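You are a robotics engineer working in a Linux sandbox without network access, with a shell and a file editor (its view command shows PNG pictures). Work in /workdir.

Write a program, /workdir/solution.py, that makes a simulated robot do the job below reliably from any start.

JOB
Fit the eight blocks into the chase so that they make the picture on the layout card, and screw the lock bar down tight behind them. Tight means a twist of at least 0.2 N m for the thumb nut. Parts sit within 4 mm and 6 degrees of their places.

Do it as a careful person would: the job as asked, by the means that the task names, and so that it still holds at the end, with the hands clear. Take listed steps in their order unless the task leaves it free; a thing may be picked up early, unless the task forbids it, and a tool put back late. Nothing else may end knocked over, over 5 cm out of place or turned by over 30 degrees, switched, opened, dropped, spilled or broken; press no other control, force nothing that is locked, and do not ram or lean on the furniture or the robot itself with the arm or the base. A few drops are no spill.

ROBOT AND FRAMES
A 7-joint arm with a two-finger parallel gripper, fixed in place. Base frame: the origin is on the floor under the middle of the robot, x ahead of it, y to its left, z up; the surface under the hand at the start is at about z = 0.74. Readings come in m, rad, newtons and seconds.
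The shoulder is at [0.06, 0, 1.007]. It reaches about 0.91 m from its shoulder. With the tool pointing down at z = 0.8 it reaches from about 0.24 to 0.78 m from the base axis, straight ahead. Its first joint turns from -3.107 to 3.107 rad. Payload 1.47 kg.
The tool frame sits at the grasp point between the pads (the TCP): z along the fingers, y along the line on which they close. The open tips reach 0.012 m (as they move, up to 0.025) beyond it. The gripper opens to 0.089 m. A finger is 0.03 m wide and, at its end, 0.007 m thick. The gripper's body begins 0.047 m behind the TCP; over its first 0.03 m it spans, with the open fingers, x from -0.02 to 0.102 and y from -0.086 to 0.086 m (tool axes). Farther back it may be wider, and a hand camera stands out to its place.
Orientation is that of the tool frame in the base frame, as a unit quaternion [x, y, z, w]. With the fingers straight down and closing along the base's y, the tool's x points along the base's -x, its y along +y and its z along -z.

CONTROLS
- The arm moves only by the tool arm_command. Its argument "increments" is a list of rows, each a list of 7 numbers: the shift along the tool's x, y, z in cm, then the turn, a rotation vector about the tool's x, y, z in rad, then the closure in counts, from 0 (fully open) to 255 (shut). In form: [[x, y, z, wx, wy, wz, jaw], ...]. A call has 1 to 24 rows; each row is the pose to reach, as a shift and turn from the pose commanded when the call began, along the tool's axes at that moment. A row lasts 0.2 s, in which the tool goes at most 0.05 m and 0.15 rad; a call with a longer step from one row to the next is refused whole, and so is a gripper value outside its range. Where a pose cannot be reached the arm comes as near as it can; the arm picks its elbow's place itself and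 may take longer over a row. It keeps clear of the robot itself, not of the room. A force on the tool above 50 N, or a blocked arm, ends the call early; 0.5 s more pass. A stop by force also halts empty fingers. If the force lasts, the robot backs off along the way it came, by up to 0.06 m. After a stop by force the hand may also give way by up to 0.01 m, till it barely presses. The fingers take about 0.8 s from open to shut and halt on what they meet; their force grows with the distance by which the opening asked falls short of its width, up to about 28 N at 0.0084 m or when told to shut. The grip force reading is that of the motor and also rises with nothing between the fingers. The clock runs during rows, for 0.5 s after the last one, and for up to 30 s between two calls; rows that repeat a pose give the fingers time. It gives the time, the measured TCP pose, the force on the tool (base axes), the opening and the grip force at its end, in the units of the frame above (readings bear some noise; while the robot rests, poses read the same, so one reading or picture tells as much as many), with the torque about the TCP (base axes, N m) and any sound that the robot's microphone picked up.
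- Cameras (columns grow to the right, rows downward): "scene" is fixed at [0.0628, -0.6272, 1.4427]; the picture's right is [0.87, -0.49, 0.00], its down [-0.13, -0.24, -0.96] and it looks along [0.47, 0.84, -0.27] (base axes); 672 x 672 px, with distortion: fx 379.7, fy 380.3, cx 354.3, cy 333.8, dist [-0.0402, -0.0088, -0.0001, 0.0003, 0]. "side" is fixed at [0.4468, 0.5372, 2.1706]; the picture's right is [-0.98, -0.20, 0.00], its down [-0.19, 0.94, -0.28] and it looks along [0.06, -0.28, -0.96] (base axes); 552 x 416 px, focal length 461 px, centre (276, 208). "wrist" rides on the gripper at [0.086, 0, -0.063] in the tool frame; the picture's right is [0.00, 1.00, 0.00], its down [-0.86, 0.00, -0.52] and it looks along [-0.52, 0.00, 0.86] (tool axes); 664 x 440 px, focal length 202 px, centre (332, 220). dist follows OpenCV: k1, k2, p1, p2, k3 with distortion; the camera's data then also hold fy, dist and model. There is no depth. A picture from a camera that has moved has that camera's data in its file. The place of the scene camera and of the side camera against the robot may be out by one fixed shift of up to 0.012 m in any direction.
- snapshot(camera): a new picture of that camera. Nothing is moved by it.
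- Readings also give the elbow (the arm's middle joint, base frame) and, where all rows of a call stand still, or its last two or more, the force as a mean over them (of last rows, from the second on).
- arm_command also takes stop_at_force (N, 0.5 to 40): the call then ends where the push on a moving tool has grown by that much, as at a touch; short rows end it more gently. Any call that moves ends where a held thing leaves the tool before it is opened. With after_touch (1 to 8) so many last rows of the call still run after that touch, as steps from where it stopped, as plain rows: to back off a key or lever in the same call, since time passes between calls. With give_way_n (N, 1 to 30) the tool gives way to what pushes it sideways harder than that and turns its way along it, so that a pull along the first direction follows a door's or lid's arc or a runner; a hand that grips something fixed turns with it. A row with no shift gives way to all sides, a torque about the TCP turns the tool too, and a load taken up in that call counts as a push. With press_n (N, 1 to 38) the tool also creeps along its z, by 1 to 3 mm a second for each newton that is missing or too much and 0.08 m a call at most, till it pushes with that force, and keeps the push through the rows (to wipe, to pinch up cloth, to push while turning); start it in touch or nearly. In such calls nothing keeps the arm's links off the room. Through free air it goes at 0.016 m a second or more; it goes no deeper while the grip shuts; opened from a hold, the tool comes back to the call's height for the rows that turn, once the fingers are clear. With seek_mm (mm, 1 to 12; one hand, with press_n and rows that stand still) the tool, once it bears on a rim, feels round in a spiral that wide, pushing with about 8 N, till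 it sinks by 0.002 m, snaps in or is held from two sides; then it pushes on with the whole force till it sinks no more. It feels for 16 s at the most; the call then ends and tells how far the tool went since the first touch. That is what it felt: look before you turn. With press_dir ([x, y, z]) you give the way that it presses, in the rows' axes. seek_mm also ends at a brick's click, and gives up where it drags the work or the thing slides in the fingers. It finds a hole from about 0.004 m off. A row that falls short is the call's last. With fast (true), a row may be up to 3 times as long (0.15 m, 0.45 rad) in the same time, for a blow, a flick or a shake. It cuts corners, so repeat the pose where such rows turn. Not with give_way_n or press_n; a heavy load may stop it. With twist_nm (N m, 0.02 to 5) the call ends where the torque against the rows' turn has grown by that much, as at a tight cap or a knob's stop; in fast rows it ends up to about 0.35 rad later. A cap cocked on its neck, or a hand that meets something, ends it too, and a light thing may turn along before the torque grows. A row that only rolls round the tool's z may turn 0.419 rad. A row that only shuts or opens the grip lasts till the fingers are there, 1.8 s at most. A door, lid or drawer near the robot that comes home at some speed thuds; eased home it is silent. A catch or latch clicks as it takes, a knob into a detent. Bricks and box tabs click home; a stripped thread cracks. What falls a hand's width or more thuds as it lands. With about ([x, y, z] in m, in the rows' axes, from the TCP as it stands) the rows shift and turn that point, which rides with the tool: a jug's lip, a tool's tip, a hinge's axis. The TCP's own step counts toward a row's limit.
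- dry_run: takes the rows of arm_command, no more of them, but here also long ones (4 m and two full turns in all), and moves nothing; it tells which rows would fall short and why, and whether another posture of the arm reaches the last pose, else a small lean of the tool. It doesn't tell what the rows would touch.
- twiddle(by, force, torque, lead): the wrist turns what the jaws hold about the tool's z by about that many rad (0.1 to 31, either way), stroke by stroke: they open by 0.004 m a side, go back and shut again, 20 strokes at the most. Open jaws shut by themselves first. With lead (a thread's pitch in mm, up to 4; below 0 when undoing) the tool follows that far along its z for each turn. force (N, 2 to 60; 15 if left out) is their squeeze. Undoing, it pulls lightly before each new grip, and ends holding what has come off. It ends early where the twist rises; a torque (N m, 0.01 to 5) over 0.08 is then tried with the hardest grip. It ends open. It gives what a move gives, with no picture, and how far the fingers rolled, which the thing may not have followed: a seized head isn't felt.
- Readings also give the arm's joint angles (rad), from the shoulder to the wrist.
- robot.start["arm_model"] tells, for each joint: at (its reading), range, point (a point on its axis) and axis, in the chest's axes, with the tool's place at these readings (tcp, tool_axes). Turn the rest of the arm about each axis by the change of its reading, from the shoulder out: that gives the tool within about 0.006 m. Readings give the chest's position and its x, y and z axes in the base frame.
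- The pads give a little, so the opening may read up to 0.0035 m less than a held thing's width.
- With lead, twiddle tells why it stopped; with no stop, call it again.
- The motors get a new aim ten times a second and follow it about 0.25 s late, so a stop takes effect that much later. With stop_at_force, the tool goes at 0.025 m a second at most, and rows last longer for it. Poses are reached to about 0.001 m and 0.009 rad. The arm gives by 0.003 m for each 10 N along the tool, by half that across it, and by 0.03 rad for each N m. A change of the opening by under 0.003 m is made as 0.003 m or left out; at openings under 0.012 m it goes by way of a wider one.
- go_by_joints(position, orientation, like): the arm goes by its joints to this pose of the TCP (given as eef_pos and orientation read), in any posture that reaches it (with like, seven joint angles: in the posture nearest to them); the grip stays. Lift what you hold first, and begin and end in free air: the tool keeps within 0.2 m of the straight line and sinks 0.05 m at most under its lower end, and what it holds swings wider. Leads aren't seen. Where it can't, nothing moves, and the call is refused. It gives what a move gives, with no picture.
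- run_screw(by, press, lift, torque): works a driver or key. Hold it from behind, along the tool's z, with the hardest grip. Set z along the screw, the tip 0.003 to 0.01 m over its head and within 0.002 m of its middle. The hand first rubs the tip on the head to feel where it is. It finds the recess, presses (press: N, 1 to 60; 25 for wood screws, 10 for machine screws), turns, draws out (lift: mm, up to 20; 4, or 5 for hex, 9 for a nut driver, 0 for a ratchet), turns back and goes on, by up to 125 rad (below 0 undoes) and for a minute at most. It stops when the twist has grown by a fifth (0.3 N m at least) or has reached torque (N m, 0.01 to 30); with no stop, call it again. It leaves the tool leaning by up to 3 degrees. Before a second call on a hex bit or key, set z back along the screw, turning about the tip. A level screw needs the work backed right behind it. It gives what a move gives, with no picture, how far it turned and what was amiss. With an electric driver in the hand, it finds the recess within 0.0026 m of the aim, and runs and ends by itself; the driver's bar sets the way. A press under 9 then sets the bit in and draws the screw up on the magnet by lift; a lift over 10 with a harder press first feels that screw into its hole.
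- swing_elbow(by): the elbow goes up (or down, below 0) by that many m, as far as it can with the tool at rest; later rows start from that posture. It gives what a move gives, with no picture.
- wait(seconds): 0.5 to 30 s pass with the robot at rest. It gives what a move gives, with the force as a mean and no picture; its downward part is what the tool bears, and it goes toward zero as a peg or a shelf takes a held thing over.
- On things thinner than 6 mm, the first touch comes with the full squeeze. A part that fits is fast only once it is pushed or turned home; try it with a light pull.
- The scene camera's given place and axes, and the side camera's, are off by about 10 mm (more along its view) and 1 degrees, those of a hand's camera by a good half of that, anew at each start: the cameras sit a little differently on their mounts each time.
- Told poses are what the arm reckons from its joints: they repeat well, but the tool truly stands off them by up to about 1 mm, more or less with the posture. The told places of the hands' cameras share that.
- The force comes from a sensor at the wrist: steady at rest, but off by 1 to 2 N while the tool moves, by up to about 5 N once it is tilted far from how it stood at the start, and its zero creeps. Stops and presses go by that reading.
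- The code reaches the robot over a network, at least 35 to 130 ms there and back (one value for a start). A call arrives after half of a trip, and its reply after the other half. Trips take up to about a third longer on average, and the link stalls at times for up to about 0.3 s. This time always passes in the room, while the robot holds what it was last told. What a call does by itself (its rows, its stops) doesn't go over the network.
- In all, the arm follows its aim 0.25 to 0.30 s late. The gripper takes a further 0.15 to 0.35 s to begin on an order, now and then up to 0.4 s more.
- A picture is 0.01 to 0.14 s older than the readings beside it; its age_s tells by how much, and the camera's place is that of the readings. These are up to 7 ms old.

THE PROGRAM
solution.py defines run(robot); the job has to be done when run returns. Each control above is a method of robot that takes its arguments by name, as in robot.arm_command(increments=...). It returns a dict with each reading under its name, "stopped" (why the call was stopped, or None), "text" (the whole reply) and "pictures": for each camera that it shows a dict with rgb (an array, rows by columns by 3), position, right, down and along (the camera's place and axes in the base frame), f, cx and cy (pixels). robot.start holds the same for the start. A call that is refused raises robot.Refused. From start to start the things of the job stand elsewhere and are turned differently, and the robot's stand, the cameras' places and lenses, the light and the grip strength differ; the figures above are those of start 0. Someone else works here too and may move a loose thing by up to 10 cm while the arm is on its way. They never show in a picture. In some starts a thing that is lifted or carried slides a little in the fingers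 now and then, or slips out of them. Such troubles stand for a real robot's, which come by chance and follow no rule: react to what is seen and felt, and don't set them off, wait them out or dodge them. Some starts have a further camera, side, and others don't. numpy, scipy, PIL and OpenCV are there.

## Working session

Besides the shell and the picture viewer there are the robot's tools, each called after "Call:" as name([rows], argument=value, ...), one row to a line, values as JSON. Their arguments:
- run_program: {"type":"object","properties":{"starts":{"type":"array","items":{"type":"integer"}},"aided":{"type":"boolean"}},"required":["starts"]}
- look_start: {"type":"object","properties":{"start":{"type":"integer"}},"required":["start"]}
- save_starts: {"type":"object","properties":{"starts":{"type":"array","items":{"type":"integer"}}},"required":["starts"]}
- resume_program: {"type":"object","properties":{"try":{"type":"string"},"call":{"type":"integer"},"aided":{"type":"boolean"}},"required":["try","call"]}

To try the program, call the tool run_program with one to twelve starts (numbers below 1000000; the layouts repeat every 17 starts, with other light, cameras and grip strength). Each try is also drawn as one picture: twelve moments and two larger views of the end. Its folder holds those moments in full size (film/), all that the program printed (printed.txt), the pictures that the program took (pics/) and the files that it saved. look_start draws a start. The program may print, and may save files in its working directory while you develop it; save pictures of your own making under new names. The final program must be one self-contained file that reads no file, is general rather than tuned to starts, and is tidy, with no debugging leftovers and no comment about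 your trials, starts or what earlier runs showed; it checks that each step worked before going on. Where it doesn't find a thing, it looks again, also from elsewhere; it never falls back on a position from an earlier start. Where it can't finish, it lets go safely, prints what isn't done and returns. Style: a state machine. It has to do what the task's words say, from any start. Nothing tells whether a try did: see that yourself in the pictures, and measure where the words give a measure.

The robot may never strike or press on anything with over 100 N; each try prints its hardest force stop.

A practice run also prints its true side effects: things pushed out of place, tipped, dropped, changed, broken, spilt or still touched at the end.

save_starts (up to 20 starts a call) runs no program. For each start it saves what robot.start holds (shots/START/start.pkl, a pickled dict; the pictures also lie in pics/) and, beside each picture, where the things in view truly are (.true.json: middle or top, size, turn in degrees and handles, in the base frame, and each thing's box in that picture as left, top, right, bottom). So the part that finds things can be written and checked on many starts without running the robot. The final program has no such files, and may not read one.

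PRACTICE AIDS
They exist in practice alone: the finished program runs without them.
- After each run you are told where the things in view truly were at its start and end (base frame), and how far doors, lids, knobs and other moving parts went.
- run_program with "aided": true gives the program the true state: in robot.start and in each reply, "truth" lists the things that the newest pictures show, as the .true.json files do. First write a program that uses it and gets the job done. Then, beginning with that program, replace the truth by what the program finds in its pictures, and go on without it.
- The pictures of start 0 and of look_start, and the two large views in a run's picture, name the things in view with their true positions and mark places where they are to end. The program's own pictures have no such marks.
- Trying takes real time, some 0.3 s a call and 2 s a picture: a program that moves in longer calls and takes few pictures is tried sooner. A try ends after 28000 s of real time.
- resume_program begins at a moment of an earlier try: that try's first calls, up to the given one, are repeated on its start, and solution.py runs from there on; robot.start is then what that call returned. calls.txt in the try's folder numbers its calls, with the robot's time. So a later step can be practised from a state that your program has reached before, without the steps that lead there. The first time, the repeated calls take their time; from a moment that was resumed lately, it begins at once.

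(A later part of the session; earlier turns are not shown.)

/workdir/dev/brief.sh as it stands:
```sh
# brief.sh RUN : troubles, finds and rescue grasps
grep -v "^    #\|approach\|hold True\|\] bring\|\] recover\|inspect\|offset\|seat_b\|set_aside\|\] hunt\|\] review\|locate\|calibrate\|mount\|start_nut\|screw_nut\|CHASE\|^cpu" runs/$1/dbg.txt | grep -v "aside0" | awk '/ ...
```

```bash
cd /workdir && ls && cat src/*.py > solution.py && wc solution.py && awk 'length>100' src/*.py; python3 -c "import ast;ast.parse(open('solution.py').read())"; cat dev/sum.sh; cat dev/fin.py 2>/dev/null | head -60
```

```text
build.py
dev
pics
runs
shots
solution.py
src
start0
view
  2250  12542 105501 solution.py
cd /workdir
for r in runs/$1_*; do echo "== $r  pushes $(grep -c '\] push_home' $r/dbg.txt) asides $(grep -c '\] set_aside' $r/dbg.txt)"; sh dev/brief.sh $(basename $r) 110 | grep -v "push_home\|finish\|^Done\|tumbled0"; done; date
# fin.py BATCH : worst true offset of blocks in the last review views
from lib import *
from lib import _W
for r in sorted(glob.glob('/workdir/runs/%s_*'%sys.argv[1])):
    L=pickle.load(open(r+'/log.pkl','rb'));c=L[-1]['chase'];o={}
    for l in L:
        for t in l['truth'] or []:
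            for p in _W.parts[:8]:
                if p.name==t['name']: o[p.name]=carry(inverse(c@p.home),t['centre'])*1e3-[0,0,11.8]
    print(r[-8:],len(o),np.abs(list(o.values())).max(0).round(1),end=' | ')
```

```bash
cd /workdir && cat src/10_head.py src/20_things.py src/50_arm.py
```

```text
"""Fit eight printing blocks into a chase and screw the lock bar down behind them.

Lengths are in metres and poses are 4 x 4 matrices. The chase frame has its origin on the
floor of the chase, at the middle of the closed end; y runs to the open end and z up.
"""
import itertools
from dataclasses import dataclass, replace
from functools import cached_property, lru_cache

import cv2
import numpy as np
from scipy.ndimage import gaussian_filter1d
from scipy.spatial import cKDTree
from scipy.spatial.transform import Rotation

MM = 0.001


class Trouble(Exception):
    """A step did not go as meant; the state machine looks again and goes on from there."""


# --------------------------------------------------------------------------- poses

def shift(x=0.0, y=0.0, z=0.0, yaw=0.0):
    c, s = np.cos(yaw), np.sin(yaw)
    return np.array([[c, -s, 0, x], [s, c, 0, y], [0, 0, 1, z], [0, 0, 0, 1.0]])


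def rigid(axes, origin):
    pose = np.eye(4)
    pose[:3, :3], pose[:3, 3] = axes, origin
    return pose


def nudge(six):
    """The pose made of a shift and a rotation vector."""
    return rigid(cv2.Rodrigues(np.array(six[3:6], float))[0], six[:3])


def six_of(pose):
    return np.r_[pose[:3, 3], Rotation.from_matrix(pose[:3, :3]).as_rotvec()]


def inverse(pose):
    return rigid(pose[:3, :3].T, -pose[:3, :3].T @ pose[:3, 3])


def carry(pose, points):
    return np.asarray(points) @ pose[:3, :3].T + pose[:3, 3]


def yaw_of(pose):
    return np.arctan2(pose[1, 0], pose[0, 0])


def tilt_of(pose):
    return np.arccos(np.clip(pose[2, 2], -1, 1))


def wrap(angle):
    return (angle + np.pi) % (2 * np.pi) - np.pi


def direction(angle):
    return np.stack([np.cos(angle), np.sin(angle)], -1)


def between(a, b, share):
    """The pose a share of the straight way from a to b."""
    return a @ nudge(share * six_of(inverse(a) @ b))


def raised(pose, by):
    return shift(z=by) @ pose


def at_height(pose, z):
    return raised(pose, z - pose[2, 3])


def apart(a, b):
    """Level distance between two poses."""
    return np.linalg.norm(a[:2, 3] - b[:2, 3])


def box_edges(box, spacing):
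    """Points along the twelve edges of a box."""
    points = []
    for axis in range(3):
        spans = list(box)
        spans[axis] = np.linspace(*box[axis], int((box[axis, 1] - box[axis, 0]) / spacing) + 2)
        points.append(np.stack(np.meshgrid(*spans), -1).reshape(-1, 3))
    return np.vstack(points)


def box_distance(points, boxes):
    """Distance of each point from each box ((x0, x1), (y0, y1), ...); below 0 inside it."""
    out = np.maximum(boxes[..., 0] - points[:, None], points[:, None] - boxes[..., 1])
    return np.linalg.norm(np.maximum(out, 0), axis=-1) + np.minimum(out.max(-1), 0)


def mm_boxes(*boxes):
    return np.array(boxes, float) * MM


# --------------------------------------------------------------------------- the things

TABLE = 0.74
CELL = 26 * MM
UNDERSIZE = 0.2 * MM
BLOCK_TOP = 21.9 * MM
RELIEF_TOP = 23.3 * MM
BAR_TOP = 12 * MM
NUT_TOP = 23 * MM
NUT_WIDTH = 25.6 * MM
PLATE = 10 * MM
WALL_TOP = 10 * MM
INNER = 65.6 * MM
STUD_TOP = 24 * MM
THREAD_START = 6 * MM
STUDS = np.array([[-44, 153.2], [44, 153.2]]) * MM
NUT_PROFILE = np.array([[3, 0], [7.6, 0], [7.6, 13], [12.4, 13], [12.4, 23], [3, 23]]) * MM

PLATE_BOXES = mm_boxes(((-99.5, 99.5), (-15.8, 173), (-10, 0)))
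WALL_BOXES = mm_boxes(((-79.6, -65.6), (-14, 165), (0, 10)), ((65.6, 79.6), (-14, 165), (0, 10)),
                      ((-79.6, 79.6), (-14, 0), (0, 10)))
STUD_BOXES = mm_boxes(*[((x - 3, x + 3), (y - 3, y + 3), (0, 24)) for x, y in STUDS / MM])
BOLT_BOXES = mm_boxes(*[((x - 5, x + 5), (y - 5, y + 5), (0, 3))
                        for x in (-89, 89) for y in (-5, 162)])
CHASE_BOXES = np.vstack([PLATE_BOXES, WALL_BOXES, STUD_BOXES, BOLT_BOXES])

# The card's frame lies at the middle of its lower edge; its face leans back from there.
CARD_FACE = nudge([0, 0, 0, np.radians(62), 0, 0])
CARD_BOXES = mm_boxes(((-210, 210), (0, 300), (-20, 0)), ((-210, 210), (70, 250), (-45, 0)),
                      ((-210, 210), (85, 180), (-100, 0)), ((-210, 210), (85, 115), (-170, 0)))

# The forme as the layout card draws it, with the lock bar at the top.
LAYOUT = ("HHHQQ",
          "HZZQQ",
          "ZZBBB",
          "LLLBC",
          "SSTCC")

# Its picture, in millimetres and degrees.
# Flower: ink, middle, radii of heart, petal root and petal tip, half width, petal directions.
FLOWERS = (("purple", (-16.9, 86.0), 7.2, 9.6, 42.5, 8.7,
            (13.8, 56.3, 103.2, 147.6, 189.1, 235.9, 279.1, 322.9)),
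           ("pink", (46, 112), 3.4, 4.6, 16.9, 5.1, (26.8, 103.3, 174.9, 243.2, 317.5)),
           ("blue", (-45, 18), 2.9, 4.3, 15.7, 3.8, (2.0, 57.5, 123.1, 179.9, 241.3, 299.7)))
DOTS = (("blue", (20, 123), 3.5), ("orange", (-57, 45), 3.5), ("pink", (55, 32), 4.5))
LEAVES = (((-34.9, 33.4), (-6.5, 32.4), 5.6), ((-20.1, 7.5), (2.3, 14.7), 4.4),
          ((13.2, 8.4), (56.9, 14.2), 8.2), ((25.0, 41.7), (45.5, 22.6), 5.4),
          ((39.1, 62.1), (60.5, 73.8), 4.7))
STEMS = (((12.7, 2.1), (-1.5, 28.4), (-7.4, 46.0)),
         ((2.7, 25.2), (19.4, 39.3), (35.8, 61.6), (45.5, 95.2)))
PETAL = ((0, 0.06), (0.25, 0.56), (0.5, 0.95), (0.68, 0.99), (0.82, 0.8), (0.93, 0.52), (1, 0.13))
LEAF = ((0, 0.17), (0.15, 0.71), (0.32, 0.93), (0.5, 1), (0.68, 0.94), (0.85, 0.64), (1, 0.14))

# Colours as they look once the camera is balanced on the table top.
PAINTS = {"table": (70, 120, 120), "cream": (183, 187, 155), "wood": (80, 72, 48),
          "purple": (93, 71, 153), "pink": (185, 90, 130), "blue": (58, 108, 170),
          "green": (60, 124, 76), "orange": (185, 145, 55), "red": (153, 73, 64),
          "steel": (150, 170, 175), "dark": (52, 60, 62), "paper": (185, 205, 193),
          "brass": (115, 100, 41), "gleam": (215, 215, 115), "tan": (175, 150, 100)}
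BARE = ("table", "steel", "dark", "paper")
BRASSY = ("brass", "gleam", "orange", "cream", "wood", "tan")

# The kinds of surface, each with the paints that it may show.
SURFACES = {"bare": BARE, "wood": ("wood", "tan", "brass"), "cream": ("cream", "gleam"),
            "brass": ("brass", "gleam", "orange"),
            **{ink: (ink,) for ink in ("purple", "pink", "blue", "green", "orange", "red")}}


def blade(root, tip, half_width, profile):
    """The anticlockwise outline of a petal, leaf or piece of stem."""
    axis = np.subtract(tip, root)
    along, width = np.array(profile).T[:, :, None]
    aside = width * half_width * np.array([-axis[1], axis[0]]) / np.linalg.norm(axis)
    return np.vstack([root + along * axis - aside, (root + along * axis + aside)[::-1]])


def disc(middle, radius, count=12):
    return middle + radius * direction(np.arange(count) * 2 * np.pi / count)


def make_picture():
    """The picture as (ink, outline in the chase frame) pairs."""
    shapes = [(ink, disc(middle, radius)) for ink, middle, radius in DOTS]
    for ink, middle, heart, root, tip, half_width, angles in FLOWERS:
        shapes.append(("orange", disc(middle, heart)))
        shapes += [(ink, blade(middle + root * way, middle + tip * way, half_width, PETAL))
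                   for way in direction(np.radians(angles))]
    shapes += [("green", blade(*leaf, LEAF)) for leaf in LEAVES]
    shapes += [("green", blade(start, end, 1.6, ((0, 1), (1, 1))))
               for stem in STEMS for start, end in zip(stem, stem[1:])]
    return [(ink, outline * MM) for ink, outline in shapes]


PICTURE = make_picture()


def ink_at(points, margin=0.0):
    """The paint that the picture has at, or within a margin of, points of the chase frame."""
    paints = np.full(len(points), "cream", object)
    for ink, outline in PICTURE:
        contour = np.float32(outline / MM)
        paints[[cv2.pointPolygonTest(contour, point, True) > -margin / MM
                for point in (points[:, :2] / MM).tolist()]] = ink
    return paints


# --------------------------------------------------------------------------- how things look
# A mark is a point on an edge of a thing. Its colour channel drops where the edge is crossed
# outward. An upright wall shows its foot when it faces the camera and its top when it does not;
# a height of NaN leaves the mark out in that case. A rim borders on what lies behind the thing.
# A pattern lists, for a thing seen from above, (weight, points, paints expected there).

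MARK = np.dtype([("point", float, 3), ("foot", float), ("along", float, 3),
                 ("outward", float, 3), ("channel", float, 3), ("rim", bool)])
WARMTH = np.array([1.0, 0.0, -1.0])
REDNESS = np.array([1.0, -0.8, 0.0])
UNTEAL = np.array([1.0, -0.5, -0.5])
DARKNESS = -np.ones(3) / 3
ANY_CONTRAST = np.zeros(3)
SURROUND = ("table", "wood", "dark", "steel")


def line_marks(start, end, top, foot, channel, rim=True, spacing=2 * MM):
    """Marks on a level edge that has the thing on its left."""
    way = np.subtract(end, start)
    length = np.linalg.norm(way)
    marks = np.zeros(int(round(length / spacing)), MARK)
    share = (np.arange(len(marks))[:, None] + 0.5) / max(len(marks), 1)
    marks["point"][:, :2], marks["point"][:, 2] = start + share * way, top
    marks["along"], marks["outward"] = np.r_[way, 0] / length, np.r_[way[1], -way[0], 0] / length
    marks["foot"], marks["channel"], marks["rim"] = foot, channel, rim
    return marks


def loop_marks(outline, *rest, **options):
    return np.concatenate([line_marks(start, end, *rest, **options)
                           for start, end in zip(outline, np.roll(outline, -1, 0))])


def lattice(x, y, spacing):
    """Points that fill a rectangle."""
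    x, y = (np.linspace(*span, max(1, int(round((span[1] - span[0]) / spacing)) + 1))
            for span in (x, y))
    return np.stack(np.meshgrid(x, y), -1).reshape(-1, 2)


def chase_marks():
    edges = [((-60, -0.2), (60, -0.2), np.nan, 0, DARKNESS, -1),
             ((-60, -13.7), (60, -13.7), WALL_TOP, np.nan, UNTEAL, 1),
             ((-35, 173), (35, 173), 0, np.nan, UNTEAL, -1)]
    for side in (-1, 1):
        edges += [((side * 99.4, -10), (side * 99.4, 168), 0, np.nan, UNTEAL, side),
                  ((side * 79.4, 15), (side * 79.4, 145), WALL_TOP, 0, DARKNESS, side),
                  ((side * 65.8, 8), (side * 65.8, 160), np.nan, 0, DARKNESS, -side)]
    return np.concatenate([line_marks(*np.array([a, b])[::way] * MM, *rest, spacing=4 * MM)
                           for a, b, *rest, way in edges])


def card_marks():
    """The lower part of the card's outline, in the frame of its face."""
    outline = np.array([[-0.21, 0.05], [-0.21, 0], [0.21, 0], [0.21, 0.05]])
    return np.concatenate([line_marks(start, end, 0, 0, np.array([1.0, -0.3, -0.3]),
                                      spacing=np.linalg.norm(end - start) / 20)
                           for start, end in zip(outline, outline[1:])])


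def strips(*rectangles, spacing):
    return np.vstack([lattice(x, y, spacing) for x, y in rectangles]) * MM


CHASE_MARKS = chase_marks()
CARD_MARKS = card_marks()
CHASE_PATTERN = [
    (2, strips(((-73, -73), (0, 155)), ((73, 73), (0, 155)), ((-60, 60), (-7, -7)), spacing=10),
     ("dark",)),
    (1, strips(((-52, 52), (15, 135)), ((-90, -90), (10, 150)), ((90, 90), (10, 150)),
               spacing=25), ("steel", "paper")),
    (1, strips(((-52, 52), (166, 166)), spacing=10), ("steel", "paper")),
    (2, strips(((-110, -110), (-10, 170)), ((110, 110), (-10, 170)), ((-90, 90), (-27, -27)),
               ((-90, 90), (184, 184)), spacing=15), ("table",))]
CARD_PATTERN = [
    (2, strips(((-200, 200), (8, 8)), spacing=12), ("paper", "steel", "cream")),
    (1, strips(((-200, 200), (-10, -10)), spacing=12), ("table",)),
    (1, strips(((-250, -226), (4, 4)), ((226, 250), (4, 4)), spacing=6), ("table",))]


@dataclass(eq=False)
class Part:
    """A loose part. Its own frame has the origin under it and the chase's axes when home.

    A tumbled part does not stand level on the table or in the chase. A lost part has no pose,
    but may have a trail: the spot where it is to be looked for first. A suspect part seems to
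    be in its place, but is to be taken up and seated again.
    """
    name: str
    kind: str
    home: np.ndarray
    boxes: np.ndarray
    marks: np.ndarray
    pattern: list
    face: float
    pose: np.ndarray = None
    trail: np.ndarray = None
    tumbled: bool = False
    fitted: bool = False
    suspect: bool = False
    tries: int = 0
    pushes: int = 0

    def found_at(self, pose, tumbled=False):
        self.pose, self.tumbled, self.trail = pose, tumbled, None

    def lose(self):
        if self.pose is not None:
            self.pose, self.trail = None, self.pose[:2, 3]
        self.fitted = self.tumbled = False

    @cached_property
    def corners(self):
        """Points along the edges of the part."""
        if self.kind == "nut":
            return np.vstack([np.c_[disc(np.zeros(2), radius, 16), np.full(16, z)]
                              for radius, z in NUT_PROFILE])
        return np.unique(body_points(self.boxes, 9 * MM), axis=0)

    def lowest(self, pose):
        return carry(pose, self.corners)[:, 2].min()


def body_points(boxes, spacing=0.013):
    return np.vstack([box_edges(box, spacing) for box in boxes])


def footprint_distance(points, boxes):
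    return box_distance(points[:, :2], boxes[:, :2]).min(1)


def surround(boxes):
    """Points a little way outside a thing's footprint."""
    span = np.stack([boxes[:, :2, 0].min(0) - 4 * MM, boxes[:, :2, 1].max(0) + 4 * MM], 1)
    points = lattice(*span, 4.5 * MM)
    return points[np.abs(footprint_distance(points, boxes) - 4.5 * MM) < 2.3 * MM]


def make_block(letter, name):
    cells = {(column, 4 - row) for row, line in enumerate(LAYOUT)
             for column, mark in enumerate(line) if mark == letter}
    middle = (np.min(list(cells), 0) + np.max(list(cells), 0)) / 2
    home = shift((middle[0] - 2) * CELL, (middle[1] + 0.5) * CELL)
    boxes, rim = [], []
    for cell in sorted(cells):
        centre = (cell - middle) * CELL
        box = np.vstack([centre[:, None] + CELL * np.array([-0.5, 0.5]), [0, BLOCK_TOP]])
        for axis, sign in ((0, -1), (0, 1), (1, -1), (1, 1)):
            normal = np.eye(2, dtype=int)[axis] * sign
            if tuple(cell + normal) not in cells:
                box[axis, (sign + 1) // 2] -= sign * UNDERSIZE
                side = centre + normal * (CELL / 2 - UNDERSIZE)
                half = np.array([-normal[1], normal[0]]) * (CELL / 2 - MM)
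                rim.append(line_marks(side - half, side + half, BLOCK_TOP, 0, WARMTH,
                                      spacing=3 * MM))
        boxes.append(box)
    boxes, rim = np.array(boxes), np.concatenate(rim)
    rim["point"][ink_at(carry(home, rim["point"]), 2 * MM) != "cream", 2] = np.nan
    inked = []
    for ink, outline in PICTURE:
        channel = np.subtract(PAINTS[ink], PAINTS["cream"])
        inked.append(loop_marks(outline - home[:2, 3], RELIEF_TOP, BLOCK_TOP,
                                channel / np.linalg.norm(channel), rim=False))
< truncated lines 376-440 >
...e, points[areas[:, 2] > 0]))
    if part.kind == "bar":
        names[np.hypot(np.abs(points[:, 0]) - STUDS[1, 0], points[:, 1]) < 3.5 * MM] = "bare"
    return points, areas, np.array([list(SURFACES).index(name) for name in names])


def make_parts():
    """All the parts, in the order in which they go in."""
    names = (("S", "short block"), ("T", "small square block"), ("C", "corner block"),
             ("L", "long block"), ("B", "branch block"), ("Z", "zigzag block"),
             ("Q", "large square block"), ("H", "hook block"))
    return ([make_block(*entry) for entry in names]
            + [make_bar(), make_nut("left thumb nut", STUDS[0]),
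               make_nut("right thumb nut", STUDS[1])])


# --------------------------------------------------------------------------- the gripper

FULL_GAP = 0.0888
DOWN = np.diag([1.0, -1, -1, 1])
PALM_BOXES = mm_boxes(((-38, 38), (-60, 60), (-180, -47)))
HAND_BOXES = np.vstack([PALM_BOXES, mm_boxes(
    ((-52, 52), (-52, 52), (-320, -150)), ((-57, -30), (-28, 28), (-128, -86)),
    ((60, 105), (-24, 24), (-100, -47)), ((30, 70), (-14, 14), (-135, -80)))])


def tip_reach(gap):
    """How far the finger tips stand beyond the TCP: the fingers swing on parallel links."""
    return np.sqrt(0.055 ** 2 - (gap / 2 - 0.009) ** 2) - 0.0299


def finger_boxes(gap):
    tip = tip_reach(gap)
    return np.array([[[-0.015, 0.015], sorted([side * gap / 2, side * (gap / 2 + thick)]),
                      [tip - start, tip - end]] for side in (-1, 1)
                     for thick, start, end in ((0.007, 0.008, 0.0), (0.0127, 0.045, 0.0075),
                                               (0.036, 0.08, 0.04))])


@lru_cache(maxsize=None)
def hand_points(gap_mm):
    """Points on the outside of the whole hand, close together on the finger tips."""
    knuckles = 63 + 0.27 * gap_mm
    boxes = np.vstack([finger_boxes(gap_mm * MM), HAND_BOXES,
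                       mm_boxes(((-20, 20), (-knuckles, knuckles), (-110, -47)))])
    return np.vstack([box_edges(box, 4 * MM if box[2, 1] > 0.01 else 0.025) for box in boxes])


def tips_at(point, yaw, gap, lean=0.0):
    """The tool pose that puts the finger tips at a point, with the camera on the side of yaw."""
    return shift(*point, yaw) @ nudge([0, 0, 0, 0, lean, 0]) @ DOWN @ shift(z=-tip_reach(gap))


@dataclass
class Grip:
    """A way to hold a part: the tool's pose in the part's frame and the gap when shut."""
    tool: np.ndarray
    width: float
    cost: float
    opening: float = 0.0
    set_back: float = 0.0

    @property
    def lean(self):
        return np.arctan2(-self.tool[2, 0], -self.tool[2, 2])


def pinches(boxes):
    """The (middle, camera side, width, cost) of pinches on two opposite walls of some boxes."""
    balance = boxes[:, :2].mean((0, 2))
    for axis in (0, 1):
        across, along = boxes[:, axis], boxes[:, 1 - axis]
        for place in np.arange(along.mean(1).min() - 6 * MM, along.mean(1).max() + 7 * MM, 2 * MM):
            near = (along[:, 0] < place + 17 * MM) & (along[:, 1] > place - 17 * MM)
            low, high = across[near].min(), across[near].max()
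            pad = place + np.arange(-14.5, 15) * MM
            under = (along[:, :1] <= pad) & (pad <= along[:, 1:])
            faced = (under[across[:, 0] < low + MM].any(0) & under[across[:, 1] > high - MM].any(0))
            if faced.sum() >= min(19, np.ptp(along) / MM - 1):
                middle = np.roll([(low + high) / 2, place], axis)
                cost = 0.3 * abs(place - balance[1 - axis]) + (30 - faced.sum()) * MM
                for side in (0.5, 1.5):
                    yield middle, (side + axis / 2) * np.pi, high - low, cost


@lru_cache(maxsize=None)
def grips_of(part, leans):
    """The grips on a part in which the hand leans by given angles about its closing line."""
    if part.kind == "nut":
        ways = [(np.zeros(2), yaw, NUT_WIDTH, 0.0) for yaw in np.arange(24) * np.pi / 12]
    else:
        ways = list(pinches(part.boxes if part.kind == "block" else part.boxes[1:]))
    height = {"block": 12.5, "bar": 19, "nut": 8}[part.kind] * MM
    skin, grips = skin_of(part, 5 * MM)[0], []
    for (middle, yaw, width, cost), lean in itertools.product(ways, leans):
        hand = np.vstack([finger_boxes(width + MM), HAND_BOXES])
        for rise in {0.0, min(15 * abs(np.sin(lean)), 3.2) * MM}:
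            tool = tips_at([*middle, height + rise], yaw, width, lean)
            if box_distance(carry(inverse(tool), skin), hand).min() > 0:
                grips.append(Grip(tool, width, cost + rise + 0.2 * abs(lean)))
    return tuple(grips)


def grips_turned(part, axes):
    """The grips in which the tool has given axes in the part's frame, or is rolled a half turn."""
    x, y, z = (skin_of(part, 2 * MM)[0] @ axes).T
    step, least = (3, 3) if part.kind == "nut" else (5, 8)
    for middle in x.mean() + np.arange(-45, 46, step) * MM:
        across = 15 * MM - np.abs(x - middle)
        for tip in z[across > -2 * MM].min(initial=1.0) + np.arange(8, 27, step) * MM:
            inset = np.minimum(across, tip - z)
            under = y[inset > -2 * MM]
            if tip > z.min() + 0.06 or not 0.01 < np.ptp(under) < 0.08:
                continue
            left, right = ((x + 1j * z)[(inset > 2 * MM) & (np.abs(y - face) < 0.03 * MM)]
                           for face in (under.min(), under.max()))
            faced = np.sum((np.abs(left[:, None] - right) < 1.9 * MM).any(1))
            if faced >= least:
                width = np.ptp(under)
                point = [middle, under.min() + width / 2, tip - tip_reach(width)]
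                lever = np.hypot(middle - x.mean(), tip - 8 * MM - z.mean())
                for roll in (0, np.pi):
                    yield Grip(rigid(axes, axes @ point) @ shift(yaw=roll), width,
                               0.08 * least / faced + lever)


def grips_all_round(part):
    """Grips from every side, for a part that may lie any way up."""
    step = 20 if part.kind == "nut" else 90
    closings = [shift(yaw=yaw) for yaw in np.radians(range(0, 180, step))]
    return [grip for closing in closings + [nudge([0, 0, 0, np.pi / 2, 0, 0])]
            for lean in np.radians(range(0, 360, 15))
            for grip in grips_turned(part, (closing @ nudge([0, 0, 0, 0, lean, 0]))[:3, :3])]


# --------------------------------------------------------------------------- the arm

class Chain:
    """The arm's kinematics, for postures that keep the elbow over the line to the hand."""

    def __init__(self, start):
        model = start["arm_model"]
        chest = rigid(np.array(start["chest axes"]).T, start["chest position"])
        self.at = np.array(model["at"])
        self.range = np.array(model["range"])
        self.points = carry(chest, model["point"])
        self.axes = np.array(model["axis"]) @ chest[:3, :3].T
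        self.axes /= np.linalg.norm(self.axes, axis=1, keepdims=True)
        axes = Rotation.from_matrix(np.array(model["tool_axes"]).T).as_matrix()
        self.tool = chest @ rigid(axes, model["tcp"])
        self.shoulder = self.points[1]

    def polar(self, pose):
        """A tool pose as distance, bearing, height, twist of the wrist and two angles of lean."""
        x, y = pose[:2, 3] - self.shoulder[:2]
        upright = shift(yaw=-np.arctan2(y, x)) @ pose @ DOWN
        lean = np.cross([0, 0, 1], upright[:3, 2]) / np.sinc(tilt_of(upright) / np.pi)
        twist = yaw_of(nudge([0, 0, 0, *-lean]) @ upright)
        return np.array([np.hypot(x, y), np.arctan2(y, x), pose[2, 3], twist, *lean[:2]])

    def posed(self, polar):
        distance, bearing, height, twist, *lean = polar
        return (shift(*self.shoulder[:2], 0, bearing) @ nudge([distance, 0, height, *lean, 0])
                @ shift(yaw=twist) @ DOWN)

    def sweep(self, start, goal):
        """Poses, a row apart, on the way round the shoulder between two polar poses."""
        way = np.abs(goal - start)
        length = np.linalg.norm([way[0], way[1] * max(start[0], goal[0]), way[2]])
        turn = abs((goal - start)[[1, 3]].sum()) + np.linalg.norm(way[4:]) + 0.5 * way[1]
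        count = int(max(length / 0.03, turn / 0.12)) + 1
        return [self.posed(start + (goal - start) * (row + 1) / count) for row in range(count)]

    def forward(self, joints):
        """The tool pose and the point and axis of each joint."""
        turns = Rotation.from_rotvec(self.axes * (joints - self.at)[:, None]).as_matrix()
        link, points, axes = np.eye(4), [], []
        for turn, point, axis in zip(turns, self.points, self.axes):
            points.append(link[:3, :3] @ point + link[:3, 3])
            axes.append(link[:3, :3] @ axis)
            link = link @ rigid(turn, point - turn @ point)
        return link @ self.tool, np.array(points), np.array(axes)

    def solve(self, pose):
        """Joint angles that reach a pose with ease and keep the wrist off the table, or None."""
        _, bearing, _, twist, _, _ = self.polar(pose)
        joints = np.array([bearing, 0.3, 0, 1.9, 0, 0.95, -twist])
        for _ in range(25):
            tool, points, axes = self.forward(joints)
            turn = cv2.Rodrigues(pose[:3, :3] @ tool[:3, :3].T)[0].ravel()
            error = np.r_[pose[:3, 3] - tool[:3, 3], 0.3 * turn]
            if np.abs(error).max() < 1e-4:
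                joints[6] = wrap(joints[6])
                room = np.minimum(joints - self.range[:, 0], self.range[:, 1] - joints)
                easy = room.min() > 0.1 and room[6] > 0.3 and joints[3] > 0.72
                return joints if easy and points[3:, 2].min() > TABLE + 0.115 else None
            slopes = np.vstack([np.cross(axes, tool[:3, 3] - points).T, 0.3 * axes.T])
            slopes[:, 2] = 0
            step = slopes.T @ np.linalg.solve(slopes @ slopes.T + 1e-5 * np.eye(6), error)
            joints = joints + step * min(1, 0.4 / np.abs(step).max())
        return None


JAW_GAPS = np.array([0, 7.9, 16.1, 22.8, 32.9, 43.9, 54.0, 67.9, 78.0, 88.8]) * MM
JAW_COUNTS = np.array([255, 230, 210, 190, 160, 130, 100, 60, 30, 0])


class Arm:
    """Moves in base-frame poses, on top of the robot's relative rows."""

    def __init__(self, robot):
        self.robot = robot
        self.chain = Chain(robot.start)
        self.note(robot.start)
        self.aim, self.idle = self.tool, self.force
        self.camera = carry(inverse(self.tool), robot.start["pictures"]["wrist"]["position"])
        self.jaw = int(np.interp(self.gap, JAW_GAPS, JAW_COUNTS))

    def note(self, reply):
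        self.reply = reply
        self.tool = rigid(Rotation.from_quat(reply["orientation"]).as_matrix(), reply["eef_pos"])
        self.gap = reply["finger_gap"]
        self.joints = np.array(reply["joint angles"])
        self.force = np.array(reply["force"])

    def follow(self, poses, **options):
        """Go through poses, a row each. Tells whether the last one was reached."""
        for first in range(0, len(poses), 24):
            batch = np.array([self.aim] + list(poses[first:first + 24]))
            rows = [np.r_[six_of(inverse(self.aim) @ pose) * [100, 100, 100, 1, 1, 1]].tolist()
                    + [self.jaw] for pose in batch[1:]]
            self.note(self.robot.arm_command(increments=rows, **options))
            miss = six_of(inverse(self.tool) @ batch[-1]) * [1, 1, 1, 0.1, 0.1, 0.1]
            if self.reply["stopped"] or np.abs(miss).max() > 6 * MM:
                self.aim = self.tool
                return False
            free = np.abs(self.force * [1, 1, 0.6]).max() < 1.5
            self.aim = between(batch[-1], self.tool, 0.2 * free)
        return True

    def way_to(self, goal, step=0.02):
        """Poses, a row apart, on the straight way to a goal."""
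        way = six_of(inverse(self.aim) @ goal)
        count = int(max(np.linalg.norm(way[:3]) / step, np.linalg.norm(way[3:]) / 0.12)) + 1
        return [between(self.aim, goal, (row + 1) / count) for row in range(count)]

    def line(self, goal, step=0.02, **options):
        return self.follow(self.way_to(goal, step), **options)

    def feel(self, goal, force=3.0, step=2 * MM):
        """Move slowly toward a goal. Tells whether something was met on the way."""
        return not self.line(goal, step, stop_at_force=force)

    def seek(self):
        """Press down lightly and feel round in a small spiral till the tool sinks."""
        self.follow([self.aim] * 2, press_n=8, seek_mm=3)
        self.aim = self.tool
        self.relax()

    def relax(self):
        """Give way till no level push is left: parts that are let go under load spring apart."""
        for _ in range(6):
            push = (self.force - self.idle)[:2]
            if np.linalg.norm(push) < 0.8:
                return
            self.follow([shift(*np.clip(0.5 * push, -2, 2) * MM) @ self.aim])

    def settle(self, goal, tolerance=0.45 * MM):
        """Go to a goal in free air and trim away what the motors' steps leave over."""
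        self.line(goal, 0.01)
        self.idle = self.force
        for _ in range(5):
            miss = six_of(inverse(self.tool) @ goal)
            if np.abs(miss * [1, 1, 0.6, 0.06, 0.06, 0.08]).max() < tolerance:
                return
            aim = self.aim @ nudge(0.7 * miss)
            self.follow([aim])
            self.aim = aim

    def roll(self, angle, step, **options):
        """Turn about the tool's z. Tells whether the turn went all the way."""
        count = int(abs(angle) / step) + 1
        return self.follow([self.aim @ shift(yaw=angle * (row + 1) / count)
                            for row in range(count)], **options)

    def open_to(self, gap):
        self.jaw = int(round(np.interp(gap, JAW_GAPS, JAW_COUNTS)))
        self.work_fingers()

    def work_fingers(self):
        self.note(self.robot.arm_command(increments=[[0, 0, 0, 0, 0, 0, self.jaw]]))

    def raise_elbow(self):
        """Undo the elbow's drift to one side: the arm's small errors depend on its posture."""
        if abs(self.joints[2]) > 0.7:
            self.note(self.robot.swing_elbow(by=0.3))

    def jump(self, goal):
        """Go by the joints to a goal in free air, ending with the elbow up."""
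        joints = self.chain.solve(goal)
        self.note(self.robot.go_by_joints(
            position=goal[:3, 3].tolist(), like=joints.tolist(),
            orientation=Rotation.from_matrix(goal[:3, :3]).as_quat().tolist()))
        self.aim = self.tool if self.reply["stopped"] else goal
        return not self.reply["stopped"]

    def snapshot(self, eye):
        """A view of the hand camera, taken once the arm is at rest."""
        for _ in range(3):
            view = View(self.robot.snapshot(camera="wrist")["pictures"]["wrist"],
                        self.tool, self.gap, eye)
            if np.linalg.norm(view.told[:3, 3] - carry(self.tool, self.camera)) < 0.4 * MM:
                break
            self.note(self.robot.wait(seconds=0.5))
        return view
```

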